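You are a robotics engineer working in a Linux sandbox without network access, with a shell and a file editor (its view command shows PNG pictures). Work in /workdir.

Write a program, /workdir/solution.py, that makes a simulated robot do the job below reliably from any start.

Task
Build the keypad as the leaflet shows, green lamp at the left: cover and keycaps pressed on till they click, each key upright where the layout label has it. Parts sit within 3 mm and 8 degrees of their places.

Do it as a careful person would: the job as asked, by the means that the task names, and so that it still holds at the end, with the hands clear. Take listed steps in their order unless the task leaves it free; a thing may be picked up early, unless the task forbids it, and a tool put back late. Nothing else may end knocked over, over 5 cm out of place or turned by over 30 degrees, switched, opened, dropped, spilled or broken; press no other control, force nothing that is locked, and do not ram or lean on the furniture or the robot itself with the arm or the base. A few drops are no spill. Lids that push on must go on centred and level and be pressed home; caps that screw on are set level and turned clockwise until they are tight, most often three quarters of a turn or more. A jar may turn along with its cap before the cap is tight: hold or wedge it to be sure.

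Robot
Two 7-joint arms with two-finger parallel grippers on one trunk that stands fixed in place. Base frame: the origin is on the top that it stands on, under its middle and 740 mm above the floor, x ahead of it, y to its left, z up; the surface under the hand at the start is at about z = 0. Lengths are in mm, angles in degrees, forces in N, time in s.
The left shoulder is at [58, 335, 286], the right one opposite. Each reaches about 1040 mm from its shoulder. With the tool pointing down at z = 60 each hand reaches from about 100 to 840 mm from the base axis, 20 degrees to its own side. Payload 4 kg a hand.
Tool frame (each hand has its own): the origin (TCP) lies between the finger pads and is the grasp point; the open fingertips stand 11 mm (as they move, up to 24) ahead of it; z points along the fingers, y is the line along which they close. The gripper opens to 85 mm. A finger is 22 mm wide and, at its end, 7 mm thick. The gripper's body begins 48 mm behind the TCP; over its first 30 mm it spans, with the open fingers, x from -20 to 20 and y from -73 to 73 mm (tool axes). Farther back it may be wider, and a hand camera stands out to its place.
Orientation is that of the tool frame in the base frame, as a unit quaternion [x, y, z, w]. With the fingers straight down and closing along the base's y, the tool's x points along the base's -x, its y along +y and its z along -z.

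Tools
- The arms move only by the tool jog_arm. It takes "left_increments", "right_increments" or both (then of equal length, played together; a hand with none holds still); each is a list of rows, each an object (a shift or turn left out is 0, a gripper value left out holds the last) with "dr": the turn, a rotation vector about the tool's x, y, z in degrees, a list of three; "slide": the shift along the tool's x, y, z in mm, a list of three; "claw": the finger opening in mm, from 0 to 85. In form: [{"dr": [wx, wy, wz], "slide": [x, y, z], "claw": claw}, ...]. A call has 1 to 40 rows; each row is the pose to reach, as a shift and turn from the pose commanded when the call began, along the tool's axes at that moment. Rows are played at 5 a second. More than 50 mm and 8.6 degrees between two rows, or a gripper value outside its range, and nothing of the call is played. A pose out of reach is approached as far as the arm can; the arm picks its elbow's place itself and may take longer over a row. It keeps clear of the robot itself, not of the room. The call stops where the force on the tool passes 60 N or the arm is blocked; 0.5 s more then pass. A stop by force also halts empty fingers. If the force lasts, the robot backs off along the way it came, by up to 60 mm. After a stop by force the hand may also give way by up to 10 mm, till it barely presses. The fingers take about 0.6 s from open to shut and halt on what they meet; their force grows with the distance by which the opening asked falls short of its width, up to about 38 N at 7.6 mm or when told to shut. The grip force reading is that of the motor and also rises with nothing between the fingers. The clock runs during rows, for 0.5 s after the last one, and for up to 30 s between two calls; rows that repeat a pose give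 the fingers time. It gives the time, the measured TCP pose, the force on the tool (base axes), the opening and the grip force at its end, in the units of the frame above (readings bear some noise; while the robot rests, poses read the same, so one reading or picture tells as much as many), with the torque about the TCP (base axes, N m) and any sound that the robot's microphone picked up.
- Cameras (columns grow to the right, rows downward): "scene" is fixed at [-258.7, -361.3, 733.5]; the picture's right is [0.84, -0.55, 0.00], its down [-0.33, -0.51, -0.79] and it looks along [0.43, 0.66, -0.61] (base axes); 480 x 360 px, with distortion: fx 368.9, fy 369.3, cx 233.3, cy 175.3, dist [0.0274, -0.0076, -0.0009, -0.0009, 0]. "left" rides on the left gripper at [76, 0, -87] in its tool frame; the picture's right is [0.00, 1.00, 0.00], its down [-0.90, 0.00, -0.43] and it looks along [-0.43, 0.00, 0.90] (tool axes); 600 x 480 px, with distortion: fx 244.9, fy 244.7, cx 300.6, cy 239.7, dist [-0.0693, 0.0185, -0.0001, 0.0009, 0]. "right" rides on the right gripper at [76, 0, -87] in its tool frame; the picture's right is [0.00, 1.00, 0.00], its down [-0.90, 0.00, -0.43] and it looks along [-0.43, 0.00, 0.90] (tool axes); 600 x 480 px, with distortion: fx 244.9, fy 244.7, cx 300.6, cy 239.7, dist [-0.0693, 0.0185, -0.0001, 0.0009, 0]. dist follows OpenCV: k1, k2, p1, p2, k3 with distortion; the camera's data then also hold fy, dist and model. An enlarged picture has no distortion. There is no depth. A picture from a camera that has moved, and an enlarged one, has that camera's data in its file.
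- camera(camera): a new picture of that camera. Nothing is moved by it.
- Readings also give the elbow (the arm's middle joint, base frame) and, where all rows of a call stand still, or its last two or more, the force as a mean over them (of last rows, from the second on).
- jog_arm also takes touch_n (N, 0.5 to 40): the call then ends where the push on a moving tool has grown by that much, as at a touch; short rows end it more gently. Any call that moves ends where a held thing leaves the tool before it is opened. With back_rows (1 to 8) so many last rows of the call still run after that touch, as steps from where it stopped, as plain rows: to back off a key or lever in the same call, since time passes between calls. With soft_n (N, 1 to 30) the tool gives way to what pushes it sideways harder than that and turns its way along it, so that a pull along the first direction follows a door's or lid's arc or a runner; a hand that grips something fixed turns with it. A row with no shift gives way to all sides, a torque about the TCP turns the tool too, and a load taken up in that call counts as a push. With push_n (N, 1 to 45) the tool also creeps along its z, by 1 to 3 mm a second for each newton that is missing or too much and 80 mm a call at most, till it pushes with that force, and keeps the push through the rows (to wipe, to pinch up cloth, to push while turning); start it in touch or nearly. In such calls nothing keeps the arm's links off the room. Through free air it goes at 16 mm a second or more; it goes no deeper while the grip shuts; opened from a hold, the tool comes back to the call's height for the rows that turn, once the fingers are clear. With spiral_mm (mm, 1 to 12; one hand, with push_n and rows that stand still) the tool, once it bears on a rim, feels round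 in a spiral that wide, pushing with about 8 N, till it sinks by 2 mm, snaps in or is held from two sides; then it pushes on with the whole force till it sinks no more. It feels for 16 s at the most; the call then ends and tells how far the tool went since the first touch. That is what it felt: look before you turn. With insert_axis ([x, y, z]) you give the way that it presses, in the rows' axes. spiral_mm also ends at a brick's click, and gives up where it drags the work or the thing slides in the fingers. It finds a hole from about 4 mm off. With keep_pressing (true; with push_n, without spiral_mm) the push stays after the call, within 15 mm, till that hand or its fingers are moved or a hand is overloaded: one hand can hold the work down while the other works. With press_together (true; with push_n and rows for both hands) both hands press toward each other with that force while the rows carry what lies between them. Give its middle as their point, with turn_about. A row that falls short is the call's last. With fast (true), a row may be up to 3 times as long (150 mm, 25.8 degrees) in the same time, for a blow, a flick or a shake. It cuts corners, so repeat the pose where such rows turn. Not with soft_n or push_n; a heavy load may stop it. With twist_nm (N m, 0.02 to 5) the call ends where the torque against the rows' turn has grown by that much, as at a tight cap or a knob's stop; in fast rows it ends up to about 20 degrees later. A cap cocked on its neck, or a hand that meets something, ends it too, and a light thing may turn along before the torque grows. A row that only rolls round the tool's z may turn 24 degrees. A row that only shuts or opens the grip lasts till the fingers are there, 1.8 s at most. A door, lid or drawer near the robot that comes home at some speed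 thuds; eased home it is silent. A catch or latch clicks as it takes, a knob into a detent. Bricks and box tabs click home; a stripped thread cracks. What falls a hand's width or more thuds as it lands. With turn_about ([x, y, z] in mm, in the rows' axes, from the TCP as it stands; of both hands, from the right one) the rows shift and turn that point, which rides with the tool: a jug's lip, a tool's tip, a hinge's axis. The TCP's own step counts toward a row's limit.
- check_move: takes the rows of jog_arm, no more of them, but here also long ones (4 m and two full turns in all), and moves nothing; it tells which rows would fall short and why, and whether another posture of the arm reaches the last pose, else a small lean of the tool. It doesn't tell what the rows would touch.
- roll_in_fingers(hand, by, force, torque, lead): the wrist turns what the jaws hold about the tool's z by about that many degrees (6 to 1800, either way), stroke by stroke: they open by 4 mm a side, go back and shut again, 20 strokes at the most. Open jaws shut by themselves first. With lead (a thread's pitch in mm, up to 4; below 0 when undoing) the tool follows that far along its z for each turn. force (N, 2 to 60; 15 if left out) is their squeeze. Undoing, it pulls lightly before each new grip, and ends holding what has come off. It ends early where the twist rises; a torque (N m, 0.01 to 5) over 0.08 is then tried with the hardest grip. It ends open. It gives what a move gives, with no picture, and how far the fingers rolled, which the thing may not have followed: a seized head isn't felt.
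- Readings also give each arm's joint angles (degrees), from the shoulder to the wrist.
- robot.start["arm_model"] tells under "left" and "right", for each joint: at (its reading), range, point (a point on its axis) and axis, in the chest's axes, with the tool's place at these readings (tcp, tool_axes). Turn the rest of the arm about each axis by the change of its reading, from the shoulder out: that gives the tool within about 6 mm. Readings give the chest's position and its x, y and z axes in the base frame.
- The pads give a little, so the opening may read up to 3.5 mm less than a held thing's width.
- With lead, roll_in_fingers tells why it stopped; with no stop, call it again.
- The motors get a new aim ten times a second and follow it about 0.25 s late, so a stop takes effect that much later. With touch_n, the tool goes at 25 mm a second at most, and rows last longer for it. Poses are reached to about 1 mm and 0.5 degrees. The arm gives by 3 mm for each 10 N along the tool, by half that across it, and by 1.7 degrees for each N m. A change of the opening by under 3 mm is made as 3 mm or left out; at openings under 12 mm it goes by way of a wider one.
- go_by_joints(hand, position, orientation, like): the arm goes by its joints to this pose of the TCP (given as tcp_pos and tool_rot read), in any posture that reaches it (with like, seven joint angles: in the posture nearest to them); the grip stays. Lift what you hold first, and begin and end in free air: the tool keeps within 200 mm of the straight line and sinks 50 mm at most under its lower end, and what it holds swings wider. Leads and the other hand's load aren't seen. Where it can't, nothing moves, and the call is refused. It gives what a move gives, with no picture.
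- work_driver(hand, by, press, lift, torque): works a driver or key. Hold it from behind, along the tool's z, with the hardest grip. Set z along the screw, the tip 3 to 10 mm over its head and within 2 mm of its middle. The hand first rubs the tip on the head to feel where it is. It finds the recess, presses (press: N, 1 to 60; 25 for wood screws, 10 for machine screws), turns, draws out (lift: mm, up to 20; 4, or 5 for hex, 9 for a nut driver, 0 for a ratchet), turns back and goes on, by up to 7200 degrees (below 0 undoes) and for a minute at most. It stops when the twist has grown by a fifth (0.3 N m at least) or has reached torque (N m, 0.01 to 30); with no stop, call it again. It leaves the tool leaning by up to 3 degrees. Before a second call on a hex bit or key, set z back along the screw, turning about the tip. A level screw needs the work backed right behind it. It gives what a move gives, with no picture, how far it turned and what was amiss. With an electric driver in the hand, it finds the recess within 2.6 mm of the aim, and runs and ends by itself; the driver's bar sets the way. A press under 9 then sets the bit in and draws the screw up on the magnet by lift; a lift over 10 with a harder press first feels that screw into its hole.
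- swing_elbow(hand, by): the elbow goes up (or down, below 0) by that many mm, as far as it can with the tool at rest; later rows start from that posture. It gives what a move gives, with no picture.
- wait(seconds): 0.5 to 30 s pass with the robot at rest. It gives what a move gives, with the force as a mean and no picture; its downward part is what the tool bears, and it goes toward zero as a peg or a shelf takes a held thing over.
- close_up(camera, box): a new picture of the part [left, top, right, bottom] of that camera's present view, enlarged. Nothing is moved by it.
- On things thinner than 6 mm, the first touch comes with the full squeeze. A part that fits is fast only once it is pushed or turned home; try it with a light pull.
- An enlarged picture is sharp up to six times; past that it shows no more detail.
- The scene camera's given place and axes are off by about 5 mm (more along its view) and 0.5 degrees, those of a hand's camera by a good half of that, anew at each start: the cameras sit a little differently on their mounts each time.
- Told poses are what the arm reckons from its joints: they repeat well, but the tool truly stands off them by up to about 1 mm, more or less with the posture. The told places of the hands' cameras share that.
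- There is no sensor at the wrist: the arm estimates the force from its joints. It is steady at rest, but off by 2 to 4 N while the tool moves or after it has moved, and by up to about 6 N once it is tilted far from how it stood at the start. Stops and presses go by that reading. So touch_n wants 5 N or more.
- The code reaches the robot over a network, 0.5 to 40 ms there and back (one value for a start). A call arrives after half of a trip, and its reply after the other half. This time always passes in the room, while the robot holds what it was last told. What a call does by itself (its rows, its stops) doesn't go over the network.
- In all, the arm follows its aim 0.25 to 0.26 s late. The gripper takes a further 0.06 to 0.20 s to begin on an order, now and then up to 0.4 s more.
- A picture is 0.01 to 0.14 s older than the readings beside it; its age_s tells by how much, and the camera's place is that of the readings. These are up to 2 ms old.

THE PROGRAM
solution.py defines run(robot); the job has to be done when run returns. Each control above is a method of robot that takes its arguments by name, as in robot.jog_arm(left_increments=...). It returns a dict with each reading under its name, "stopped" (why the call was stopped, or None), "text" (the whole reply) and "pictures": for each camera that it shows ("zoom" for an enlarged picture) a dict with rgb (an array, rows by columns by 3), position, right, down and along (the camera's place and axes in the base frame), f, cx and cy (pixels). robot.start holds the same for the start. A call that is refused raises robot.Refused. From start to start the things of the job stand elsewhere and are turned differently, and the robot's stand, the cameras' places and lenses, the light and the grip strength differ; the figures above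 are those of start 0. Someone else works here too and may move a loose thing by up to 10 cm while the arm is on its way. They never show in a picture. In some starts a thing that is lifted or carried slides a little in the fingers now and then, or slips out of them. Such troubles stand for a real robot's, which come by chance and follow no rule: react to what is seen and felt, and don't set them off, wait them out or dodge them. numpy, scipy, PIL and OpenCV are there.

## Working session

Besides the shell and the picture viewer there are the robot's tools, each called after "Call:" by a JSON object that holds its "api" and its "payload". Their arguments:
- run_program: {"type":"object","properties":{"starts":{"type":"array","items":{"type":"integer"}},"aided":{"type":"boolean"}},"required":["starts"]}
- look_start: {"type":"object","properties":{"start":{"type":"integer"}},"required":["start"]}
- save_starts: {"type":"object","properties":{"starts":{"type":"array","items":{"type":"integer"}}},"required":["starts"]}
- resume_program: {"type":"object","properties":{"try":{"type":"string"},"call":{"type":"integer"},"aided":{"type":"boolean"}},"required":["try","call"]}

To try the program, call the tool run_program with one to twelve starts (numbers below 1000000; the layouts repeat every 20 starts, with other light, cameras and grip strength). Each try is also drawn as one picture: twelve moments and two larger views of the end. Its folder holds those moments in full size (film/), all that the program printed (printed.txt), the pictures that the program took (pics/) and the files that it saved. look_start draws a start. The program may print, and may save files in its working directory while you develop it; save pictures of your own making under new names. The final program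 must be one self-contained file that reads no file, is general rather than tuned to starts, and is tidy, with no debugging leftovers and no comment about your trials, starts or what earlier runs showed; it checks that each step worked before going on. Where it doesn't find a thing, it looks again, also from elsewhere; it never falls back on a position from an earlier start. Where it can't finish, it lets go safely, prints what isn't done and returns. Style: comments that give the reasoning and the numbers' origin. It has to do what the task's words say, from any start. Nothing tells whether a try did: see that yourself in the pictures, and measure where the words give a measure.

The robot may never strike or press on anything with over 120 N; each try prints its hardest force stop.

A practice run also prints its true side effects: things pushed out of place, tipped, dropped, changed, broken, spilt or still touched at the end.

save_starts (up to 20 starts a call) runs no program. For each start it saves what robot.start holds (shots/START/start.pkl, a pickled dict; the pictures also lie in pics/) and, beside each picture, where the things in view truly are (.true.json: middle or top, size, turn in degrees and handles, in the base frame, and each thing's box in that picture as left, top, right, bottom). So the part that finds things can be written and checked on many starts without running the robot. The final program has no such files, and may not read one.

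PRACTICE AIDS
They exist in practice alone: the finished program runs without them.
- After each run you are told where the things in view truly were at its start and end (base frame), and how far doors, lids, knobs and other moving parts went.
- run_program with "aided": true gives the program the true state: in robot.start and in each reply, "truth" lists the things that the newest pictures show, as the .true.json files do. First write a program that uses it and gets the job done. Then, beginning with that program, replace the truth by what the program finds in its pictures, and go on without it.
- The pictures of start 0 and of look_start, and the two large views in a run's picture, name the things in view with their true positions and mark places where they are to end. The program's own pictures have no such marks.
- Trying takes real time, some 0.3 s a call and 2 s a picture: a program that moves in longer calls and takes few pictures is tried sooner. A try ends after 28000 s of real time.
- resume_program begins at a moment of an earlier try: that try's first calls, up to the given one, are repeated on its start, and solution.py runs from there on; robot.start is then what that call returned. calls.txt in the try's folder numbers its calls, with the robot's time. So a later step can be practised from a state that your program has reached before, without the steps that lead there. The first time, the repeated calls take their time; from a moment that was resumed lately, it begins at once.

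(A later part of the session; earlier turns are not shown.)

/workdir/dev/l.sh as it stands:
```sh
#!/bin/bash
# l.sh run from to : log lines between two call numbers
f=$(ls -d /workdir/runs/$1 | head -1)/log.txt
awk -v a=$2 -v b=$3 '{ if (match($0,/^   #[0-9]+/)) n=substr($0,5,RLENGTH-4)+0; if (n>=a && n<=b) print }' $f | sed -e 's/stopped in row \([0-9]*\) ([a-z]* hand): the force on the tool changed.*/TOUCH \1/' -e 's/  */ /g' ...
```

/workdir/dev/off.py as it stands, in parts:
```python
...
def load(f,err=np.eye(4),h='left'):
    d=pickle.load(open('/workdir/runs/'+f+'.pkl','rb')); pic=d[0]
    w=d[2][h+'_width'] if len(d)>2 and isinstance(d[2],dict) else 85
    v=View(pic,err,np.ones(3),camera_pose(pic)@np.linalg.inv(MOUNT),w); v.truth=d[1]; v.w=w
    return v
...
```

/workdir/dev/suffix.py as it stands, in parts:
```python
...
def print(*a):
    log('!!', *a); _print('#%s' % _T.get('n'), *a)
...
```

Call:
{"api": "run_program", "payload": {"starts": [13,15,16,17,18,19,25,27,28,29,31,22], "aided": true}}

```text
start 13: the program ran to its end; ended at 807 s after 486 calls; force stops 0; side effects: none; picture: runs/038_start13/film.png
truly, at the start (base frame, mm): keypad circuit sheet middle [432.0, 380.0, 28.0], turned -91.0 degrees; rubber dome sheet middle [350.0, 384.0, 31.0], turned -89.0 degrees; keypad cover middle [435.0, 73.0, 8.0], turned -93.0 degrees; keycap middle [270.0, -299.0, 12.0], turned -101.0 degrees; keycap middle [223.0, -293.0, 12.0], turned -95.0 degrees; keycap middle [320.0, -307.0, 12.0], turned -97.0 degrees; keycap middle [239.0, -190.0, 12.0], turned -103.0 degrees; keycap middle [368.0, -317.0, 12.0], turned -97.0 degrees; keycap middle [336.0, -210.0, 12.0], turned -94.0 degrees; keycap middle [327.0, -259.0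, 12.0], turned -97.0 degrees; keycap middle [231.0, -239.0, 12.0], turned -101.0 degrees; keycap middle [296.0, -150.0, 12.0], turned -96.0 degrees; keycap middle [394.0, -167.0, 12.0], turned -97.0 degrees; keycap middle [281.0, -250.0, 12.0], turned -104.0 degrees; keycap middle [249.0, -142.0, 12.0], turned -100.0 degrees; keycap middle [386.0, -217.0, 12.0], turned -107.0 degrees
truly, at the end (base frame, mm): keypad back plate middle [325.0, 81.0, 19.0], turned -90.0 degrees; keypad cover middle [325.0, 87.0, 28.0], turned -90.0 degrees; keycap middle [339.0, 181.0, 38.0], turned -89.0 degrees; keycap middle [339.0, 154.0, 38.0], turned -89.0 degrees; keycap middle [339.0, 127.0, 38.0], turned -90.0 degrees; keycap middle [339.0, 100.0, 38.0], turned -90.0 degrees; keycap middle [339.0, 73.0, 38.0], turned -90.0 degrees; keycap middle [339.0, 46.0, 38.0], turned -91.0 degrees; keycap middle [339.0, 19.0, 38.0], turned -91.0 degrees; keycap middle [339.0, -8.0, 38.0], turned -90.0 degrees; keycap middle [312.0, 181.0, 38.0], turned -89.0 degrees; keycap middle [312.0, 154.0, 38.0], turned -90.0 degrees; keycap middle [312.0, 127.0, 38.0], turned -91.0 degrees; keycap middle [312.0, 100.0, 38.0], turned -89.0 degrees; keycap middle [312.0, 73.0, 38.0], turned -88.0 degrees; keycap middle [312.0, 46.0, 38.0], turned -90.0 degrees
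#483 The keypad is built.
calls 486 real s 1351

start 15: the program ran to its end; ended at 792 s after 515 calls; force stops 0; side effects: none; picture: runs/038_start15/film.png
truly, at the start (base frame, mm): keypad back plate middle [89.0, 547.0, 7.0], turned 20.0 degrees; keypad circuit sheet middle [432.0, 580.0, 28.0], turned -91.0 degrees; rubber dome sheet middle [350.0, 584.0, 31.0], turned -89.0 degrees; keypad cover middle [432.0, 374.0, 8.0], turned -72.0 degrees; keycap middle [233.0, -87.0, 12.0], turned -101.0 degrees; keycap middle [187.0, -81.0, 12.0], turned -95.0 degrees; keycap middle [284.0, -95.0, 12.0], turned -97.0 degrees; keycap middle [203.0, 22.0, 12.0], turned -103.0 degrees; keycap middle [331.0, -105.0, 12.0], turned -97.0 degrees; keycap middle [300.0, 2.0, 12.0], turned -94.0 degrees; keycap middle [290.0, -47.0, 12.0], turned -97.0 degrees; keycap middle [194.0, -27.0, 12.0], turned -101.0 degrees; keycap middle [260.0, 62.0, 12.0], turned -96.0 degrees; keycap middle [358.0, 45.0, 12.0], turned -97.0 degrees; keycap middle [244.0, -38.0, 12.0], turned -104.0 degrees; keycap middle [213.0, 70.0, 12.0], turned -100.0 degrees
truly, at the end (base frame, mm): keypad back plate middle [325.0, 281.0, 19.0], turned -90.0 degrees; keypad circuit sheet middle [325.0, 287.0, 20.0], turned -90.0 degrees; rubber dome sheet middle [325.0, 288.0, 24.0], turned -90.0 degrees; keypad cover middle [325.0, 287.0, 28.0], turned -90.0 degrees; keycap middle [338.0, 381.0, 38.0], turned -88.0 degrees; keycap middle [338.0, 354.0, 38.0], turned -91.0 degrees; keycap middle [338.0, 327.0, 38.0], turned -89.0 degrees; keycap middle [338.0, 300.0, 38.0], turned -90.0 degrees; keycap middle [338.0, 273.0, 38.0], turned -90.0 degrees; keycap middle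 [338.0, 246.0, 38.0], turned -90.0 degrees; keycap middle [338.0, 219.0, 38.0], turned -92.0 degrees; keycap middle [338.0, 192.0, 38.0], turned -91.0 degrees; keycap middle [311.0, 381.0, 38.0], turned -90.0 degrees; keycap middle [311.0, 354.0, 38.0], turned -90.0 degrees; keycap middle [311.0, 327.0, 38.0], turned -91.0 degrees; keycap middle [311.0, 300.0, 38.0], turned -87.0 degrees
#37 laying the back plate: the back plate is no longer where it was; trying again
#512 The keypad is built.
calls 515 real s 1320

start 16: the program ran to its end; ended at 162 s after 104 calls; force stops 0; side effects: none; picture: runs/038_start16/film.png
truly, at the start (base frame, mm): keypad circuit sheet middle [432.0, 80.0, 28.0], turned -91.0 degrees; rubber dome sheet middle [350.0, 85.0, 31.0], turned -89.0 degrees; keypad cover middle [439.0, -219.0, 8.0], turned -87.0 degrees; keycap middle [219.0, -571.0, 12.0], turned -103.0 degrees; keycap middle [172.0, -562.0, 12.0], turned -97.0 degrees; keycap middle [269.0, -581.0, 12.0], turned -100.0 degrees; keycap middle [192.0, -461.0, 12.0], turned -105.0 degrees; keycap middle [316.0, -593.0, 12.0], turned -100.0 degrees; keycap middle [288.0, -485.0, 12.0], turned -97.0 degrees; keycap middle [277.0, -533.0, 12.0], turned -99.0 degrees; keycap middle [182.0, -509.0, 12.0], turned -103.0 degrees; keycap middle [251.0, -423.0, 12.0], turned -98.0 degrees; keycap middle [348.0, -444.0, 12.0], turned -99.0 degrees; keycap middle [232.0, -522.0, 12.0], turned -106.0 degrees; keycap middle [204.0, -413.0, 12.0], turned -102.0 degrees; keycap middle [338.0, -494.0, 12.0], turned -109.0 degrees
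truly, at the end (base frame, mm): keypad back plate middle [111.0, 77.0, 7.0], turned 84.0 degrees; keypad circuit sheet middle [432.0, 80.0, 28.0], turned -91.0 degrees; rubber dome sheet middle [350.0, 85.0, 31.0], turned -89.0 degrees; keypad cover middle [439.0, -219.0, 8.0], turned -87.0 degrees; keycap middle [219.0, -571.0, 12.0], turned -103.0 degrees; keycap middle [172.0, -562.0, 12.0], turned -97.0 degrees; keycap middle [269.0, -581.0, 12.0], turned -100.0 degrees; keycap middle [192.0, -461.0, 12.0], turned -105.0 degrees; keycap middle [316.0, -593.0, 12.0], turned -100.0 degrees; keycap middle [288.0, -485.0, 12.0], turned -97.0 degrees; keycap middle [277.0, -533.0, 12.0], turned -99.0 degrees; keycap middle [182.0, -509.0, 12.0], turned -103.0 degrees; keycap middle [251.0, -423.0, 12.0], turned -98.0 degrees; keycap middle [348.0, -444.0, 12.0], turned -99.0 degrees; keycap middle [232.0, -522.0, 12.0], turned -106.0 degrees; keycap middle [204.0, -413.0, 12.0], turned -102.0 degrees
#37 laying the back plate: the back plate is no longer where it was; trying again
#44 laying the back plate: the back plate is no longer where it was; trying again
#52 laying the back plate: the back plate is no longer where it was; trying again
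#57 laying the back plate: the back plate is no longer where it was; trying again
#63 laying the back plate: the back plate is no longer where it was; trying again
#71 laying the back plate: the back plate is no longer where it was; trying again
#78 laying the back plate: the back plate is no longer where it was; trying again
#86 laying the back plate: the back plate is no longer where it was; trying again
#93 laying the back plate: the back plate is no longer where it was; trying again
#100 laying the back plate: the back plate is no longer where it was; trying again
#101 Stopped: laying the back plate did not work in 10 tries. Not done: laying the back plate, and all that follows it.
calls 104 real s 168

start 17: the program ran to its end; ended at 607 s after 396 calls; force stops 0; side effects: none; picture: runs/038_start17/film.png
truly, at the start (base frame, mm): keypad back plate middle [123.0, 646.0, 7.0], turned -101.0 degrees; keypad circuit sheet middle [432.0, 680.0, 28.0], turned -91.0 degrees; rubber dome sheet middle [350.0, 684.0, 31.0], turned -89.0 degrees; keypad cover middle [441.0, 368.0, 8.0], turned -89.0 degrees; keycap middle [323.0, -5.0, 12.0], turned -71.0 degrees; keycap middle [279.0, -22.0, 12.0], turned -65.0 degrees; keycap middle [371.0, 14.0, 12.0], turned -67.0 degrees; keycap middle [242.0, 74.0, 12.0], turned -73.0 degrees; keycap middle [417.0, 29.0, 12.0], turned -67.0 degrees; keycap middle [336.0, 106.0, 12.0], turned -64.0 degrees; keycap middle [352.0, 59.0, 12.0], turned -67.0 degrees; keycap middle [259.0, 28.0, 12.0], turned -71.0 degrees; keycap middle [271.0, 138.0, 12.0], turned -65.0 degrees; keycap middle [364.0, 172.0, 12.0], turned -67.0 degrees; keycap middle [308.0, 44.0, 12.0], turned -73.0 degrees; keycap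 middle [226.0, 121.0, 12.0], turned -70.0 degrees
truly, at the end (base frame, mm): keypad back plate middle [326.0, 382.0, 19.0], turned -90.0 degrees; keypad circuit sheet middle [326.0, 388.0, 20.0], turned -90.0 degrees; rubber dome sheet middle [326.0, 388.0, 24.0], turned -90.0 degrees; keypad cover middle [327.0, 391.0, 30.0], turned -90.0 degrees; keycap middle [323.0, -5.0, 12.0], turned -71.0 degrees; keycap middle [279.0, -22.0, 12.0], turned -65.0 degrees; keycap middle [371.0, 14.0, 12.0], turned -67.0 degrees; keycap middle [242.0, 74.0, 12.0], turned -73.0 degrees; keycap middle [417.0, 29.0, 12.0], turned -67.0 degrees; keycap middle [336.0, 106.0, 12.0], turned -64.0 degrees; keycap middle [352.0, 59.0, 12.0], turned -67.0 degrees; keycap middle [259.0, 28.0, 12.0], turned -71.0 degrees; keycap middle [271.0, 138.0, 12.0], turned -65.0 degrees; keycap middle [364.0, 172.0, 12.0], turned -67.0 degrees; keycap middle [308.0, 44.0, 12.0], turned -73.0 degrees; keycap middle [226.0, 121.0, 12.0], turned -70.0 degrees
#185 pressing the cover on: the cover did not click and stay; trying again
#208 pressing the cover on: the cover did not click and stay; trying again
#231 pressing the cover on: the cover did not click and stay; trying again
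#254 pressing the cover on: the cover did not click and stay; trying again
#277 pressing the cover on: the cover did not click and stay; trying again
#300 pressing the cover on: the cover did not click and stay; trying again
#323 pressing the cover on: the cover did not click and stay; trying again
#346 pressing the cover on: the cover did not click and stay; trying again
#369 pressing the cover on: the cover did not click and stay; trying again
#392 pressing the cover on: the cover did not click and stay; trying again
#393 Stopped: pressing the cover on did not work in 10 tries. Not done: pressing the cover on, and all that follows it.
calls 396 real s 1256

start 18: the program ran to its end; ended at 434 s after 309 calls; force stops 0; side effects: none; picture: runs/038_start18/film.png
truly, at the start (base frame, mm): keypad back plate middle [70.0, 626.0, 7.0], turned -116.0 degrees; keypad circuit sheet middle [432.0, 680.0, 28.0], turned -91.0 degrees; rubber dome sheet middle [350.0, 684.0, 31.0], turned -89.0 degrees; keypad cover middle [431.0, 390.0, 8.0], turned -88.0 degrees; keycap middle [198.0, 20.0, 12.0], turned -111.0 degrees; keycap middle [153.0, 34.0, 12.0], turned -105.0 degrees; keycap middle [246.0, 4.0, 12.0], turned -107.0 degrees; keycap middle [186.0, 132.0, 12.0], turned -113.0 degrees; keycap middle [291.0, -14.0, 12.0], turned -107.0 degrees; keycap middle [278.0, 96.0, 12.0], turned -104.0 degrees; keycap middle [261.0, 50.0, 12.0], turned -107.0 degrees; keycap middle [169.0, 86.0, 12.0], turned -110.0 degrees; keycap middle [249.0, 163.0, 12.0], turned -105.0 degrees; keycap middle [342.0, 129.0, 12.0], turned -107.0 degrees; keycap middle [217.0, 67.0, 12.0], turned -113.0 degrees; keycap middle [204.0, 178.0, 12.0], turned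 -109.0 degrees
truly, at the end (base frame, mm): keypad back plate middle [326.0, 382.0, 19.0], turned -90.0 degrees; keypad circuit sheet middle [326.0, 388.0, 20.0], turned -90.0 degrees; rubber dome sheet middle [325.0, 388.0, 24.0], turned -90.0 degrees; keypad cover middle [431.0, 390.0, 8.0], turned -88.0 degrees; keycap middle [198.0, 20.0, 12.0], turned -111.0 degrees; keycap middle [153.0, 34.0, 12.0], turned -105.0 degrees; keycap middle [246.0, 4.0, 12.0], turned -107.0 degrees; keycap middle [186.0, 132.0, 12.0], turned -113.0 degrees; keycap middle [291.0, -14.0, 12.0], turned -107.0 degrees; keycap middle [278.0, 96.0, 12.0], turned -104.0 degrees; keycap middle [261.0, 50.0, 12.0], turned -107.0 degrees; keycap middle [169.0, 86.0, 12.0], turned -110.0 degrees; keycap middle [249.0, 163.0, 12.0], turned -105.0 degrees; keycap middle [342.0, 129.0, 12.0], turned -107.0 degrees; keycap middle [217.0, 67.0, 12.0], turned -113.0 degrees; keycap middle [204.0, 178.0, 12.0], turned -109.0 degrees
#91 laying the back plate: the back plate is not seen in the fingers; trying again
#102 laying the back plate: the back plate is no longer where it was; trying again
#209 laying the dome sheet: the dome sheet is no longer where it was; trying again
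#307 Stopped: laying the dome sheet did not work in 10 tries. Not done: laying the dome sheet, and all that follows it.
calls 309 real s 583

start 19: the program ran to its end; ended at 440 s after 255 calls; force stops 0; side effects: none; picture: runs/038_start19/film.png
truly, at the start (base frame, mm): keypad back plate middle [236.0, 504.0, 7.0], turned -55.0 degrees; keypad circuit sheet middle [432.0, 530.0, 28.0], turned -91.0 degrees; rubber dome sheet middle [350.0, 534.0, 31.0], turned -89.0 degrees; keypad cover middle [442.0, 264.0, 8.0], turned 96.0 degrees; keycap middle [244.0, -158.0, 12.0], turned -93.0 degrees; keycap middle [197.0, -157.0, 12.0], turned -88.0 degrees; keycap middle [295.0, -159.0, 12.0], turned -90.0 degrees; keycap middle [200.0, -53.0, 12.0], turned -96.0 degrees; keycap middle [344.0, -163.0, 12.0], turned -90.0 degrees; keycap middle [299.0, -61.0, 12.0], turned -87.0 degrees; keycap middle [296.0, -111.0, 12.0], turned -90.0 degrees; keycap middle [198.0, -103.0, 12.0], turned -93.0 degrees; keycap middle [251.0, -6.0, 12.0], turned -88.0 degrees; keycap middle [350.0, -11.0, 12.0], turned -90.0 degrees; keycap middle [249.0, -107.0, 12.0], turned -96.0 degrees; keycap middle [203.0, -4.0, 12.0], turned -92.0 degrees
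truly, at the end (base frame, mm): keypad back plate middle [236.0, 504.0, 7.0], turned -55.0 degrees; keypad circuit sheet middle [432.0, 530.0, 28.0], turned -91.0 degrees; rubber dome sheet middle [350.0, 534.0, 31.0], turned -89.0 degrees; keypad cover middle [442.0, 264.0, 8.0], turned 96.0 degrees; keycap middle [244.0, -158.0, 12.0], turned -93.0 degrees; keycap middle [197.0, -157.0, 12.0], turned -88.0 degrees; keycap middle [295.0, -159.0, 12.0], turned -90.0 degrees; keycap middle [200.0, -53.0, 12.0], turned -96.0 degrees; keycap middle [344.0, -163.0, 12.0], turned -90.0 degrees; keycap middle [299.0, -61.0, 12.0], turned -87.0 degrees; keycap middle [296.0, -111.0, 12.0], turned -90.0 degrees; keycap middle [198.0, -103.0, 12.0], turned -93.0 degrees; keycap middle [251.0, -6.0, 12.0], turned -88.0 degrees; keycap middle [350.0, -11.0, 12.0], turned -90.0 degrees; keycap middle [249.0, -107.0, 12.0], turned -96.0 degrees; keycap middle [203.0, -4.0, 12.0], turned -92.0 degrees
#29 calibrating on the jig: the left arm fell short of its aim; trying again
#53 calibrating on the jig: the left arm fell short of its aim; trying again
#78 calibrating on the jig: the left arm fell short of its aim; trying again
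#103 calibrating on the jig: the left arm fell short of its aim; trying again
#127 calibrating on the jig: the left arm fell short of its aim; trying again
#153 calibrating on the jig: the left arm fell short of its aim; trying again
#178 calibrating on the jig: the left arm fell short of its aim; trying again
#203 calibrating on the jig: the left arm fell short of its aim; trying again
#226 calibrating on the jig: the left arm fell short of its aim; trying again
#250 calibrating on the jig: the left arm fell short of its aim; trying again
#251 Stopped: calibrating on the jig did not work in 10 tries. Not done: calibrating on the jig, and all that follows it.
calls 255 real s 398

start 25: the program ran to its end; ended at 905 s after 579 calls; force stops 0; side effects: none; picture: runs/038_start25/film.png
truly, at the start (base frame, mm): keypad circuit sheet middle [430.0, 280.0, 28.0], turned -89.0 degrees; rubber dome sheet middle [350.0, 285.0, 31.0], turned -89.0 degrees; keypad cover middle [429.0, -9.0, 8.0], turned -92.0 degrees; keycap middle [217.0, -379.0, 12.0], turned -102.0 degrees; keycap middle [170.0, -371.0, 12.0], turned -97.0 degrees; keycap middle [267.0, -388.0, 12.0], turned -99.0 degrees; keycap middle [190.0, -269.0, 12.0], turned -105.0 degrees; keycap middle [314.0, -400.0, 12.0], turned -99.0 degrees; keycap middle [286.0, -292.0, 12.0], turned -96.0 degrees; keycap middle [275.0, -341.0, 12.0], turned -99.0 degrees; keycap middle [180.0, -318.0, 12.0], turned -102.0 degrees; keycap middle [248.0, -230.0, 12.0], turned -97.0 degrees; keycap middle [345.0, -251.0, 12.0], turned -99.0 degrees; keycap middle [230.0, -330.0, 12.0], turned -105.0 degrees; keycap middle [201.0, -221.0, 12.0], turned -101.0 degrees; keycap middle [335.0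, -300.0, 12.0], turned -108.0 degrees
truly, at the end (base frame, mm): keypad back plate middle [325.0, -18.0, 19.0], turned -90.0 degrees; keypad cover middle [325.0, -12.0, 28.0], turned -90.0 degrees; keycap middle [339.0, 83.0, 38.0], turned -90.0 degrees; keycap middle [339.0, 56.0, 38.0], turned -92.0 degrees; keycap middle [339.0, 29.0, 38.0], turned -89.0 degrees; keycap middle [339.0, 2.0, 38.0], turned -90.0 degrees; keycap middle [339.0, -25.0, 38.0], turned -89.0 degrees; keycap middle [339.0, -52.0, 38.0], turned -90.0 degrees; keycap middle [339.0, -79.0, 38.0], turned -90.0 degrees; keycap middle [339.0, -106.0, 38.0], turned -92.0 degrees; keycap middle [312.0, 83.0, 38.0], turned -90.0 degrees; keycap middle [312.0, 56.0, 38.0], turned -88.0 degrees; keycap middle [312.0, 29.0, 38.0], turned -90.0 degrees; keycap middle [312.0, 2.0, 38.0], turned -88.0 degrees; keycap middle [312.0, -25.0, 38.0], turned -87.0 degrees; keycap middle [312.0, -52.0, 38.0], turned -91.0 degrees
#304 key 6 of the far row: the keycap did not click and stay; trying again
#409 key 1 of the near row: the keycap did not click and stay; trying again
#576 The keypad is built.
calls 579 real s 1653

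start 27: the program ran to its end; ended at 752 s after 437 calls; force stops 0; side effects: none; picture: runs/038_start27/film.png
truly, at the start (base frame, mm): keypad back plate middle [56.0, 166.0, 7.0], turned -164.0 degrees; keypad circuit sheet middle [382.0, 230.0, 28.0], turned -91.0 degrees; rubber dome sheet middle [300.0, 234.0, 31.0], turned -89.0 degrees; keypad cover middle [391.0, -66.0, 8.0], turned -90.0 degrees; keycap middle [221.0, -420.0, 12.0], turned -90.0 degrees; keycap middle [272.0, -418.0, 12.0], turned -87.0 degrees; keycap middle [171.0, -318.0, 12.0], turned -92.0 degrees; keycap middle [321.0, -420.0, 12.0], turned -87.0 degrees; keycap middle [270.0, -320.0, 12.0], turned -84.0 degrees; keycap middle [270.0, -370.0, 12.0], turned -86.0 degrees; keycap middle [220.0, -268.0, 12.0], turned -85.0 degrees; keycap middle [319.0, -267.0, 12.0], turned -86.0 degrees; keycap middle [223.0, -369.0, 12.0], turned -93.0 degrees; keycap middle [172.0, -270.0, 12.0], turned -89.0 degrees; keycap middle [320.0, -318.0, 12.0], turned -96.0 degrees; keycap middle [219.0, -321.0, 12.0], turned -84.0 degrees
truly, at the end (base frame, mm): keypad back plate middle [276.0, -69.0, 19.0], turned -90.0 degrees; keypad cover middle [276.0, -63.0, 28.0], turned -90.0 degrees; keycap middle [290.0, 32.0, 38.0], turned -90.0 degrees; keycap middle [290.0, 5.0, 38.0], turned -90.0 degrees; keycap middle [289.0, -22.0, 38.0], turned -90.0 degrees; keycap middle [289.0, -49.0, 38.0], turned -91.0 degrees; keycap middle [289.0, -76.0, 38.0], turned -89.0 degrees; keycap middle [289.0, -103.0, 38.0], turned -89.0 degrees; keycap middle [289.0, -130.0, 38.0], turned -90.0 degrees; keycap middle [165.0, -365.0, 12.0], turned -83.0 degrees; keycap middle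 [220.0, -268.0, 12.0], turned -85.0 degrees; keycap middle [319.0, -267.0, 12.0], turned -86.0 degrees; keycap middle [223.0, -369.0, 12.0], turned -93.0 degrees; keycap middle [172.0, -270.0, 12.0], turned -89.0 degrees; keycap middle [320.0, -318.0, 12.0], turned -96.0 degrees; keycap middle [219.0, -321.0, 12.0], turned -84.0 degrees
#35 laying the back plate: there is no free way for the right arm; trying again
#150 key 1 of the far row: there is no free way for the right arm; trying again
#156 key 1 of the far row: there is no free way for the left arm; trying again
#281 key 6 of the far row: the keycap does not go onto its stem; trying again
#330 key 8 of the far row: the keycap is not seen in the fingers; trying again
#341 key 8 of the far row: the keycap is not seen in the fingers; trying again
#352 key 8 of the far row: the keycap is not seen in the fingers; trying again
#363 key 8 of the far row: the keycap is not seen in the fingers; trying again
#374 key 8 of the far row: the keycap is not seen in the fingers; trying again
#385 key 8 of the far row: the keycap is not seen in the fingers; trying again
#396 key 8 of the far row: the keycap is not seen in the fingers; trying again
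#407 key 8 of the far row: the keycap is not seen in the fingers; trying again
#418 key 8 of the far row: the keycap is not seen in the fingers; trying again
#429 key 8 of the far row: the keycap is not seen in the fingers; trying again
#433 Stopped: key 8 of the far row did not work in 10 tries. Not done: key 8 of the far row, and all that follows it.
calls 437 real s 1155

start 28: the program ran to its end; ended at 429 s after 278 calls; force stops 0; side effects: none; picture: runs/038_start28/film.png
truly, at the start (base frame, mm): keypad back plate middle [11.0, 683.0, 7.0], turned 68.0 degrees; keypad circuit sheet middle [382.0, 830.0, 28.0], turned -91.0 degrees; rubber dome sheet middle [300.0, 834.0, 31.0], turned -89.0 degrees; keypad cover middle [386.0, 538.0, 8.0], turned -86.0 degrees; keycap middle [238.0, 144.0, 12.0], turned -99.0 degrees; keycap middle [191.0, 150.0, 12.0], turned -93.0 degrees; keycap middle [289.0, 138.0, 12.0], turned -96.0 degrees; keycap middle [204.0, 253.0, 12.0], turned -101.0 degrees; keycap middle [336.0, 130.0, 12.0], turned -96.0 degrees; keycap middle [302.0, 236.0, 12.0], turned -93.0 degrees; keycap middle [294.0, 186.0, 12.0], turned -95.0 degrees; keycap middle [197.0, 203.0, 12.0], turned -99.0 degrees; keycap middle [260.0, 295.0, 12.0], turned -94.0 degrees; keycap middle [358.0, 280.0, 12.0], turned -95.0 degrees; keycap middle [248.0, 194.0, 12.0], turned -102.0 degrees; keycap middle [212.0, 301.0, 12.0], turned -98.0 degrees
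truly, at the end (base frame, mm): keypad back plate middle [276.0, 532.0, 19.0], turned -90.0 degrees; keypad circuit sheet middle [275.0, 537.0, 20.0], turned -90.0 degrees; rubber dome sheet middle [276.0, 538.0, 24.0], turned -90.0 degrees; keypad cover middle [276.0, 538.0, 29.0], turned -90.0 degrees; keycap middle [238.0, 144.0, 12.0], turned -99.0 degrees; keycap middle [191.0, 150.0, 12.0], turned -93.0 degrees; keycap middle [289.0, 138.0, 12.0], turned -96.0 degrees; keycap middle [204.0, 253.0, 12.0], turned -101.0 degrees; keycap middle [336.0, 130.0, 12.0], turned -96.0 degrees; keycap middle [302.0, 236.0, 12.0], turned -93.0 degrees; keycap middle [294.0, 186.0, 12.0], turned -95.0 degrees; keycap middle [197.0, 203.0, 12.0], turned -99.0 degrees; keycap middle [260.0, 295.0, 12.0], turned -94.0 degrees; keycap middle [358.0, 280.0, 12.0], turned -95.0 degrees; keycap middle [248.0, 194.0, 12.0], turned -102.0 degrees; keycap middle [212.0, 301.0, 12.0], turned -98.0 degrees
#138 pressing the cover on: the cover did not click and stay; trying again
#153 pressing the cover on: the cover did not click and stay; trying again
#168 pressing the cover on: the cover did not click and stay; trying again
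#183 pressing the cover on: the cover did not click and stay; trying again
#198 pressing the cover on: the cover did not click and stay; trying again
#213 pressing the cover on: the cover did not click and stay; trying again
#228 pressing the cover on: the cover did not click and stay; trying again
#243 pressing the cover on: the cover did not click and stay; trying again
#258 pressing the cover on: the cover did not click and stay; trying again
#273 pressing the cover on: the cover did not click and stay; trying again
#274 Stopped: pressing the cover on did not work in 10 tries. Not done: pressing the cover on, and all that follows it.
calls 278 real s 680

start 29: the program ran to its end; ended at 814 s after 493 calls; force stops 0; side effects: none; picture: runs/038_start29/film.png
truly, at the start (base frame, mm): keypad back plate middle [39.0, 657.0, 7.0], turned 96.0 degrees; keypad circuit sheet middle [379.0, 835.0, 28.0], turned -90.0 degrees; rubber dome sheet middle [300.0, 834.0, 31.0], turned -89.0 degrees; keypad cover middle [387.0, 543.0, 8.0], turned -81.0 degrees; keycap middle [247.0, 180.0, 12.0], turned -93.0 degrees; keycap middle [200.0, 180.0, 12.0], turned -88.0 degrees; keycap middle [298.0, 179.0, 12.0], turned -90.0 degrees; keycap middle [203.0, 284.0, 12.0], turned -96.0 degrees; keycap middle [347.0, 175.0, 12.0], turned -90.0 degrees; keycap middle [301.0, 277.0, 12.0], turned -87.0 degrees; keycap middle [299.0, 227.0, 12.0], turned -89.0 degrees; keycap middle [201.0, 234.0, 12.0], turned -93.0 degrees; keycap middle [254.0, 331.0, 12.0], turned -88.0 degrees; keycap middle [353.0, 327.0, 12.0], turned -90.0 degrees; keycap middle [252.0, 230.0, 12.0], turned -96.0 degrees; keycap middle [206.0, 333.0, 12.0], turned -92.0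 degrees
truly, at the end (base frame, mm): keypad back plate middle [276.0, 532.0, 19.0], turned -90.0 degrees; keypad circuit sheet middle [275.0, 539.0, 20.0], turned -90.0 degrees; rubber dome sheet middle [276.0, 539.0, 24.0], turned -90.0 degrees; keypad cover middle [276.0, 538.0, 28.0], turned -90.0 degrees; keycap middle [289.0, 633.0, 38.0], turned -91.0 degrees; keycap middle [289.0, 606.0, 38.0], turned -89.0 degrees; keycap middle [289.0, 579.0, 38.0], turned -91.0 degrees; keycap middle [289.0, 552.0, 38.0], turned -90.0 degrees; keycap middle [289.0, 525.0, 38.0], turned -91.0 degrees; keycap middle [289.0, 498.0, 38.0], turned -89.0 degrees; keycap middle [289.0, 471.0, 38.0], turned -91.0 degrees; keycap middle [290.0, 444.0, 38.0], turned -90.0 degrees; keycap middle [262.0, 632.0, 38.0], turned -90.0 degrees; keycap middle [262.0, 605.0, 38.0], turned -88.0 degrees; keycap middle [262.0, 578.0, 38.0], turned -90.0 degrees; keycap middle [262.0, 551.0, 38.0], turned -88.0 degrees
#491 The keypad is built.
calls 493 real s 1471

start 31: the program ran to its end; ended at 1099 s after 658 calls; force stops 0; side effects: none; picture: runs/038_start31/film.png
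truly, at the start (base frame, mm): keypad back plate middle [143.0, 724.0, 7.0], turned -89.0 degrees; keypad circuit sheet middle [432.0, 630.0, 28.0], turned -91.0 degrees; rubber dome sheet middle [350.0, 634.0, 31.0], turned -89.0 degrees; keypad cover middle [442.0, 340.0, 8.0], turned -96.0 degrees; keycap middle [303.0, -54.0, 12.0], turned -71.0 degrees; keycap middle [259.0, -71.0, 12.0], turned -66.0 degrees; keycap middle [351.0, -36.0, 12.0], turned -68.0 degrees; keycap middle [223.0, 26.0, 12.0], turned -74.0 degrees; keycap middle [397.0, -21.0, 12.0], turned -68.0 degrees; keycap middle [317.0, 56.0, 12.0], turned -65.0 degrees; keycap middle [333.0, 9.0, 12.0], turned -67.0 degrees; keycap middle [239.0, -21.0, 12.0], turned -71.0 degrees; keycap middle [252.0, 89.0, 12.0], turned -66.0 degrees; keycap middle [346.0, 122.0, 12.0], turned -68.0 degrees; keycap middle [288.0, -5.0, 12.0], turned -74.0 degrees; keycap middle [207.0, 73.0, 12.0], turned -70.0 degrees
truly, at the end (base frame, mm): keypad back plate middle [325.0, 332.0, 19.0], turned -90.0 degrees; keypad circuit sheet middle [326.0, 338.0, 20.0], turned -90.0 degrees; rubber dome sheet middle [326.0, 338.0, 24.0], turned -90.0 degrees; keypad cover middle [325.0, 338.0, 28.0], turned -90.0 degrees; keycap middle [339.0, 432.0, 38.0], turned -90.0 degrees; keycap middle [339.0, 405.0, 38.0], turned -90.0 degrees; keycap middle [339.0, 378.0, 38.0], turned -93.0 degrees; keycap middle [339.0, 351.0, 38.0], turned -90.0 degrees; keycap middle [339.0, 324.0, 38.0], turned -92.0 degrees; keycap middle [338.0, 297.0, 38.0], turned -90.0 degrees; keycap middle [338.0, 270.0, 38.0], turned -91.0 degrees; keycap middle [338.0, 243.0, 38.0], turned -90.0 degrees; keycap middle [312.0, 433.0,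 38.0], turned -92.0 degrees; keycap middle [346.0, 122.0, 12.0], turned -68.0 degrees; keycap middle [288.0, -5.0, 12.0], turned -74.0 degrees; keycap middle [207.0, 73.0, 12.0], turned -70.0 degrees
#108 laying the dome sheet: stopped in row 2 (left hand): the held thing left the tool; the commanded pose is now the measured one; trying again
#224 key 1 of the far row: the keycap did not click and stay; trying again
#274 key 3 of the far row: the keycap is not seen on its stem; trying again
#294 key 3 of the far row: the keycap is not seen on its stem; trying again
#299 key 3 of the far row: the fingers met something over the keycap; trying again
#359 key 4 of the far row: the keycap did not click and stay; trying again
#384 key 5 of the far row: the keycap is not seen on its stem; trying again
#402 key 5 of the far row: the keycap is not seen on its stem; trying again
#408 key 5 of the far row: the fingers met something over the keycap; trying again
#467 key 6 of the far row: the keycap did not click and stay; trying again
#508 key 7 of the far row: the keycap did not click and stay; trying again
#574 key 1 of the near row: the keycap did not click and stay; trying again
#589 key 2 of the near row: the keycap is not seen where it was; trying again
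#596 key 2 of the near row: the keycap is not seen where it was; trying again
#603 key 2 of the near row: the keycap is not seen where it was; trying again
#610 key 2 of the near row: the keycap is not seen where it was; trying again
#617 key 2 of the near row: the keycap is not seen where it was; trying again
#624 key 2 of the near row: the keycap is not seen where it was; trying again
#631 key 2 of the near row: the keycap is not seen where it was; trying again
#638 key 2 of the near row: the keycap is not seen where it was; trying again
#646 key 2 of the near row: the keycap is not seen where it was; trying again
#654 key 2 of the near row: the keycap is not seen where it was; trying again
#655 Stopped: key 2 of the near row did not work in 10 tries. Not done: key 2 of the near row, and all that follows it.
calls 658 real s 1771

start 22: the program ran to its end; ended at 432 s after 273 calls; force stops 0; side effects: none; picture: runs/038_start22/film.png
truly, at the start (base frame, mm): keypad back plate middle [223.0, 568.0, 7.0], turned 58.0 degrees; keypad circuit sheet middle [432.0, 480.0, 28.0], turned -91.0 degrees; rubber dome sheet middle [350.0, 484.0, 31.0], turned -89.0 degrees; keypad cover middle [431.0, 154.0, 8.0], turned -97.0 degrees; keycap middle [187.0, -186.0, 12.0], turned -97.0 degrees; keycap middle [140.0, -182.0, 12.0], turned -91.0 degrees; keycap middle [238.0, -190.0, 12.0], turned -94.0 degrees; keycap middle [150.0, -79.0, 12.0], turned -99.0 degrees; keycap middle [286.0, -197.0, 12.0], turned -94.0 degrees; keycap middle [247.0, -93.0, 12.0], turned -91.0 degrees; keycap middle [241.0, -142.0, 12.0], turned -93.0 degrees; keycap middle [144.0, -128.0, 12.0], turned -97.0 degrees; keycap middle [204.0, -35.0, 12.0], turned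 -92.0 degrees; keycap middle [302.0, -46.0, 12.0], turned -93.0 degrees; keycap middle [195.0, -136.0, 12.0], turned -100.0 degrees; keycap middle [156.0, -30.0, 12.0], turned -96.0 degrees
truly, at the end (base frame, mm): keypad back plate middle [324.0, 182.0, 19.0], turned -90.0 degrees; keypad circuit sheet middle [324.0, 189.0, 20.0], turned -90.0 degrees; rubber dome sheet middle [325.0, 189.0, 24.0], turned -90.0 degrees; keypad cover middle [431.0, 154.0, 8.0], turned -97.0 degrees; keycap middle [187.0, -186.0, 12.0], turned -97.0 degrees; keycap middle [140.0, -182.0, 12.0], turned -91.0 degrees; keycap middle [238.0, -190.0, 12.0], turned -94.0 degrees; keycap middle [150.0, -79.0, 12.0], turned -99.0 degrees; keycap middle [286.0, -197.0, 12.0], turned -94.0 degrees; keycap middle [247.0, -93.0, 12.0], turned -91.0 degrees; keycap middle [241.0, -142.0, 12.0], turned -93.0 degrees; keycap middle [144.0, -128.0, 12.0], turned -97.0 degrees; keycap middle [204.0, -35.0, 12.0], turned -92.0 degrees; keycap middle [302.0, -46.0, 12.0], turned -93.0 degrees; keycap middle [195.0, -136.0, 12.0], turned -100.0 degrees; keycap middle [156.0, -30.0, 12.0], turned -96.0 degrees
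#49 laying the back plate: the left arm fell short of its aim; trying again
#98 laying the circuit sheet: the left arm fell short of its aim; trying again
#146 laying the dome sheet: the left arm fell short of its aim; trying again
#269 Stopped: laying the dome sheet did not work in 10 tries. Not done: laying the dome sheet, and all that follows it.
calls 273 real s 600
```

```bash
cd /workdir; dev/l.sh '038_start19' 6 34 210 | grep -v close_up; echo; dev/l.sh '038_start22' 44 52 210 | grep -v -e close_up -e measure -e sight;  dev/l.sh '038_start22' 94 100 210 | grep -v -e close_up -e measure -e sight
```

```text
 #6 t=9.5 r swing_elbow [ 201.1 -730.4 301.3 -179.66 -0.34] F [0.0, 0.2, -0.3] w 85.2 0.0 j [-61, 16, 13, 88, -3, 76, 74] right hand out of reach, approached as far as the arm can: row 1
 #7 t=11.6 l swing_elbow [ 376.7 264.4 344.8 -360. -0.11] F [1.5, -1.8, 0.7] w 85.2 0.1 j [107, -4, 92, 99, 5, 80, 165] left hand out of reach, approached as far as the arm can: row 1
 #8 t=14.7 l 13 [ 391.8 263. 319.8 -278.12 -6.66] F [0.4, -1.9, -1.0] w 85.2 0.0 j [135, -9, 112, 101, 15, 78, 72] 
 #9 t=17.9 l 13 [ 353.2 311.1 298.4 -195.32 -16.01] F [0.6, -1.7, -0.6] w 85.2 0.0 j [144, -14, 131, 99, 11, 88, 0] 
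 #10 camera 
 measure jig 8 [294.47 237.09 0.56 89.7 0.17 -0.48] ('vs guess', array([ 1.09, -0.47, 0.56, -0.3 , 0.17, -0.48])) 
== calibrating on the jig
 #11 t=20.0 l 7 [ 296.9 236.8 151.2 -180.02 -15.86] F [1.6, -2.1, 0.0] w 85.2 0.0 j [159, -22, 136, 122, 11, 56, -30] 
 #12 t=21.2 l swing_elbow [ 297.2 237. 151.4 -180.02 -15.86] F [1.3, -1.5, -0.3] w 85.2 0.1 j [167, -20, 148, 122, 7, 56, -23] left hand out of reach, approached as far as the arm can: row 1
 measure jig 10 [295.38 236.8 0.12 -90.41 -0.1 0.19] ('vs guess', array([ 0.29, 0.91, -0.45, -0.11, 0.06, -0.29])) 
 #14 t=24.4 l 13 [ 372.8 203.6 187.9 -265.46 -3.97] F [1.4, 0.5, -0.9] w 85.2 0.0 j [150, -30, 106, 116, 36, 63, 25] 
 #15 t=26.4 l swing_elbow [ 372.7 203.7 188.4 -265.3 -3.89] F [0.3, -1.3, 0.4] w 85.2 0.1 j [173, -16, 145, 116, 15, 54, 49] left hand out of reach, approached as far as the arm can: row 1
 #16 t=29.5 l 13 [ 355.8 252.9 252.1 -344.89 10.18] F [0.7, -1.3, -1.4] w 85.2 0.0 j [130, -27, 99, 108, 20, 76, 127] 
 #17 t=31.6 l swing_elbow [ 355.3 252.8 251.9 -345.25 10.05] F [0.3, -2.2, -0.9] w 85.2 0.1 j [153, -12, 139, 108, 3, 72, 150] left hand out of reach, approached as far as the arm can: row 1
 measure jig 10 [292.36 239.75 1.35 -90.45 0.26 0.07] ('vs guess', array([-2.93, -3.03, 1.35, -0.04, 0.26, 0.07])) 
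 #19 t=34.8 l 13 [ 379.5 252.6 190.4 -261.72 -0.9 ] F [1.3, -0.9, -0.7] w 85.2 0.0 j [154, -15, 136, 118, 14, 52, 56] 
 #20 t=38.0 l 13 [ 293.7 239.8 150.8 -179.9 -16.21] F [0.2, -0.8, -0.6] w 85.2 0.1 j [156, -23, 133, 123, 13, 57, -31] 
 #21 t=39.1 l swing_elbow [ 293.7 239.8 151. -180. -16.21] F [1.0, -2.5, -0.2] w 85.2 0.1 j [164, -20, 144, 123, 8, 56, -24] left hand out of reach, approached as far as the arm can: row 1
 measure jig 10 [295.26 237.23 0.37 -90.43 -0.1 0.12] ('vs guess', array([ 2.49, 2.91, 0.37, 0.02, -0.1 , 0.12])) 
 #23 t=41.3 l 8 [ 295.1 280.8 120.8 -134.75 -16.03] F [1.4, -1.0, -0.9] w 85.2 0.1 j [144, -22, 143, 131, 2, 43, -47] 
 #24 t=42.6 l swing_elbow [ 295.2 280.6 121. -134.9 -16.02] F [0.8, -1.1, -0.9] w 85.2 0.2 j [158, -19, 160, 131, -6, 44, -37] left hand out of reach, approached as far as the arm can: row 1
 #25 t=44.7 l 8 [295.9 319.3 89.9 -90.09 -16.17] F [1.4, -1.7, -0.6] w 85.2 0.2 j [136, -21, 154, 141, -14, 26, -57] 
 #27 t=48.3 l 15 [ 299.5 232.7 90. -191.61 -15.85] F [0.5, -1.3, -0.1] w 85.2 0.1 j [163, -34, 134, 126, 27, 49, -36] 
 #28 t=49.6 l swing_elbow [ 299.4 233. 89.8 -191.49 -15.83] F [1.1, -2.0, -0.2] w 85.2 0.1 j [173, -30, 149, 125, 17, 46, -24] left hand out of reach, approached as far as the arm can: row 1
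 #29 t=52.5 l 14 [ 303.4 163.6 89.9 -273. -15.79] F [0.8, -0.9, 0.4] w 85.2 0.2 j [175, -66, 92, 125, 65, 90, -24] left hand out of reach, approached as far as the arm can: row 11 (row 11: joint 1 at its end (1
!! calibrating on the jig: the left arm fell short of its aim; trying again
 #30 t=53.4 l 2 [ 303.4 163.5 91.1 -272.92 -15.94] F [0.7, 0.4, -0.5] w 85.2 0.2 j [176, -66, 92, 125, 64, 90, -24] 
 #31 t=54.4 l swing_elbow [ 303.4 163.7 91.2 -272.92 -15.94] F [1.2, -1.9, -1.0] w 85.2 0.0 j [176, -62, 96, 125, 63, 85, -21] left hand out of reach, approached as far as the arm can: row 1
 #32 t=56.5 l 8 [ 300.3 200.3 120.7 -226.38 -15.98] F [0.6, -0.4, -0.7] w 85.2 0.1 j [161, -55, 97, 122, 49, 78, -44] 
 #33 t=58.5 l swing_elbow [ 300.3 200.6 120.9 -226.49 -15.97] F [0.2, -2.0, -0.1] w 85.2 0.1 j [174, -31, 131, 121, 29, 58, -15] left hand out of reach, approached as far as the arm can: row 1
 #34 t=60.6 l 8 [ 297.6 237.1 150.7 -180.11 -16.1 ] F [0.4, -1.4, -1.0] w 85.2 0.1 j [154, -25, 130, 122, 15, 57, -34] 

 #44 t=70.2 l 11 [ 243.5 601.3 23.3 -122.28 -20.27] F [0.6, 0.5, -0.9] w 63.2 0.0 j [103, -47, 154, 110, 23, 51, -21] 
 #45 t=71.3 l 2 [ 243.5 601.4 23.6 -122.28 -20.27] F [0.6, 0.4, -0.4] w 56.2 42.0 j [103, -46, 154, 110, 23, 51, -21] 
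 #46 t=72.9 l 5 [ 243.5 601.8 35.7 -122.28 -20.27] F [0.4, -0.7, -1.7] w 56.2 42.0 j [102, -45, 153, 110, 23, 52, -21] 
 #47 t=75.8 l 12 [ 281.9 383.4 90.4 -192.07 -19.77] F [-0.1, -0.5, 0.2] w 56.2 42.6 j [136, -35, 133, 128, 35, 54, -18] 
 #48 t=77.6 l swing_elbow [ 282.8 384.4 90.3 -192.03 -20.05] F [-0.9, -0.1, -1.3] w 56.2 42.6 j [158, -27, 163, 128, 19, 47, 3] left hand out of reach, approached as far as the arm can: row 1
 #49 t=80.4 l 12 [ 321.6 166.4 90.4 -262.09 -19.52] F [-0.7, -0.2, -0.7] w 56.2 42.1 j [175, -69, 93, 118, 63, 94, -28] left hand out of reach, approached as far as the arm can: row 10 (row 10: joint 1 at its e
!! laying the back plate: the left arm fell short of its aim; trying again
 #50 t=81.3 l swing_elbow [ 321.5 166.4 90.4 -261.93 -19.51] F [-1.0, -0.2, -0.9] w 56.2 42.5 j [175, -68, 94, 118, 63, 94, -28] left hand out of reach, approached as far as the arm can: row 1
 #51 t=84.4 l 12 [ 278.5 408.3 91.2 -184.47 -20.07] F [-1.0, -0.7, -1.4] w 56.2 42.3 j [116, -64, 94, 128, 55, 84, -52] 
 #52 t=87.5 l swing_elbow [ 279.2 408.1 91.2 -184.58 -19.95] F [-0.7, -0.3, 0.0] w 56.2 42.2 j [154, -27, 166, 127, 17, 47, 4] left hand out of reach, approached as far as the arm can: row 1
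 #95 t=156.1 l 10 [ 430.9 433.8 47.7 -271.12 -20.2 ] F [-1.6, 0.0, 0.4] w 64.0 0.1 j [151, -42, 143, 122, 68, 48, 32] 
 #96 t=157.4 l 2 [ 431. 433.8 47.9 -271.05 -20.27] F [-1.6, 0.1, 0.5] w 48.8 16.8 j [151, -42, 143, 122, 68, 48, 32] 
 #97 t=159.0 l 5 [ 431.4 434.2 59.6 -271.05 -20.27] F [-1.9, 1.0, -0.2] w 48.8 16.5 j [150, -40, 142, 122, 66, 49, 34] 
 #98 t=161.9 l 10 [ 334.1 167.2 91.2 -270.13 -19.54] F [-0.9, 1.0, 0.2] w 48.8 16.9 j [175, -70, 92, 118, 66, 97, -21] left hand out of reach, approached as far as the arm can: row 8 (row 8: joint 1 at its end 
!! laying the circuit sheet: the left arm fell short of its aim; trying again
 #99 t=162.8 l swing_elbow [ 334.2 167.5 91.4 -270.13 -19.54] F [-1.3, 1.0, 0.4] w 48.8 16.4 j [175, -68, 94, 118, 65, 95, -20] left hand out of reach, approached as far as the arm can: row 1
 #100 t=165.4 l 10 [ 430.1 434.2 60.2 -270.8 -20.19] F [-0.3, 1.2, 0.7] w 48.8 16.5 j [132, -74, 94, 123, 85, 98, 18] 
```

```bash
cd /workdir; python3 - <<'E'
import pickle,numpy as np
for s in range(20):
    d=pickle.load(open('/workdir/shots/%d/start.pkl'%s,'rb'))
    print(s,*[(np.round(d[h+'_tcp_pos']).astype(int).tolist(),np.round(d[h+'_joint angles']).astype(int).tolist()) for h in('left','right')])
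m=d['arm_model']['left']
print(m.keys() if hasattr(m,'keys') else type(m)); print(m)
E
dev/l.sh '038_start22' 3 12 210 | grep -v -e close_up -e measure -e sight
```

```text
0 ([424, 622, 308], [-23, 22, 24, 79, -9, 80, -133]) ([376, 6, 317], [47, 21, 0, 78, 0, 80, 134])
1 ([522, 451, 287], [18, 30, 54, 81, -24, 81, -144]) ([375, -20, 311], [42, 19, -3, 83, 1, 78, 135])
2 ([546, 370, 290], [26, 31, 53, 78, -24, 82, -154]) ([433, -154, 295], [-5, 20, -42, 90, 14, 75, 142])
3 ([406, 478, 318], [1, 10, 29, 94, -5, 77, -151]) ([376, -8, 312], [44, 20, -2, 81, 1, 79, 134])
4 ([508, 510, 312], [5, 28, 44, 76, -19, 84, -142]) ([374, 39, 335], [51, 24, 2, 71, -1, 85, 131])
5 ([542, -44, 282], [34, 45, -11, 44, 8, 91, 139]) ([435, -614, 272], [-27, 24, 15, 83, -6, 74, -137])
6 ([450, 628, 278], [-22, 27, 24, 78, -11, 77, -133]) ([372, 61, 253], [52, 28, 1, 79, 0, 73, 129])
7 ([376, -3, 274], [34, 23, -18, 84, 7, 73, 127]) ([413, -634, 240], [-34, 25, 10, 88, -4, 68, -135])
8 ([392, 489, 304], [8, 10, 40, 98, -7, 74, -146]) ([374, 44, 292], [50, 25, 1, 76, 0, 78, 130])
9 ([416, 627, 267], [-29, 23, 17, 85, -7, 72, -134]) ([375, 31, 315], [51, 24, 4, 75, -2, 82, 132])
10 ([438, 570, 242], [-15, 23, 26, 92, -11, 68, -137]) ([373, 46, 309], [50, 25, 1, 74, 0, 81, 130])
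11 ([454, 592, 293], [-16, 24, 28, 80, -11, 78, -136]) ([376, 22, 270], [48, 24, 0, 83, 0, 73, 132])
12 ([472, 518, 249], [0, 25, 37, 90, -16, 70, -140]) ([375, 33, 300], [51, 24, 4, 77, -2, 79, 132])
13 ([374, -38, 276], [37, 27, -20, 79, 9, 76, 123]) ([420, -445, 296], [19, 12, 46, 98, -9, 73, -151])
14 ([440, 447, 340], [10, 13, 35, 88, -7, 82, -154]) ([375, 25, 246], [49, 25, 1, 85, 0, 70, 132])
15 ([460, 544, 341], [-5, 21, 36, 77, -12, 85, -141]) ([374, 35, 287], [49, 25, 0, 79, 0, 77, 131])
16 ([540, -64, 291], [40, 47, 4, 38, -3, 95, 142]) ([507, -578, 256], [-8, 32, 36, 77, -19, 77, -136])
17 ([475, 550, 295], [-4, 25, 38, 81, -15, 79, -138]) ([376, 8, 310], [46, 22, -1, 79, 0, 79, 133])
18 ([408, 632, 281], [-30, 22, 16, 84, -6, 75, -133]) ([374, 43, 289], [52, 25, 4, 77, -2, 78, 132])
19 ([377, 264, 345], [122, -33, 72, 99, 32, 92, 128]) ([447, -108, 319], [7, 22, -34, 80, 12, 81, 139])
dict_keys(['at', 'range', 'point', 'axis', 'slides', 'tcp', 'tool_axes'])
{'at': [122.52, -33.42, 71.96, 99.24, 31.82, 92.04, 127.46], 'range': [[-175.0, 175.0], [-126.0, 126.0], [-175.0, 175.0], [2.0, 145.0], [-175.0, 175.0], [-117.0, 117.0], [-175.0, 175.0]], 'point': [[60.0, 330.0, -128.3], [64.5, 327.1, 0.0], [132.2, 421.4, 175.6], [190.1, 515.9, 354.6], [312.2, 347.2, 365.0], [376.3, 262.9, 368.7], [376.5, 263.4, 201.2]], 'axis': [[0.0, 0.0, -1.0], [0.8432, -0.5375, 0.0], [0.2961, 0.4644, 0.8347], [0.6877, 0.5028, -0.5237], [0.6067, -0.7942, 0.0342], [0.7946, 0.6072, 0.0038], [0.0022, 0.0033, -1.0]], 'slides': [False, False, False, False, False, False, False], 'tcp': [376.9, 263.8, 59.2], 'tool_axes': [[-1.0, 0.0013, -0.0022], [0.0013, 1.0, 0.0033], [0.0022, 0.0033, -1.0]]}
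 #3 t=1.4 r swing_elbow [ 437.1 -141.7 312.1 -359.89 0.11] F [-0.2, -0.1, 0.1] w 85.0 0.0 j [8, 18, -25, 86, 8, 78, 146] right hand out of reach, approached as far as the arm can: row 1
 #4 t=4.7 r 14 [ 456.7 -469.4 305.8 -93. 5.51] F [1.3, 1.5, 0.5] w 85.0 0.0 j [-21, 17, 4, 86, -6, 78, 113] 
 #5 t=7.8 r 13 [ 200.7 -730.3 300.3 -179.77 -0.23] F [0.9, 0.0, 0.4] w 85.0 0.1 j [-48, 18, 31, 89, -9, 76, 80] 
 #6 t=10.4 l swing_elbow [ 472.1 269.4 249.5 -359.89 -0. ] F [-0.4, -0.8, 0.0] w 85.0 0.0 j [154, -22, 137, 97, 16, 67, 159] left hand out of reach, approached as far as the arm can: row 1
 #7 t=13.5 l 13 [ 419.9 286.6 273.9 -273.9 -7.55] F [0.2, 0.4, -0.2] w 85.0 0.0 j [153, -13, 134, 103, 18, 70, 70] 
 #8 t=16.4 l 12 [ 352.8 310.5 298.2 -195.07 -15.75] F [-0.6, -0.4, 0.3] w 85.0 0.2 j [148, -13, 137, 99, 10, 87, 2] 
 #9 camera 
== calibrating on the jig
 #10 t=18.9 l 8 [ 297. 186. 150.9 -179.92 -16.21] F [-0.2, 0.3, 0.6] w 85.0 0.1 j [168, -25, 136, 119, 10, 57, -38] 
 #11 t=20.0 l swing_elbow [ 297.2 186.1 151. -179.92 -16.21] F [0.5, 0.7, -0.3] w 85.0 0.1 j [175, -22, 147, 119, 6, 57, -31] left hand out of reach, approached as far as the arm can: row 1
```

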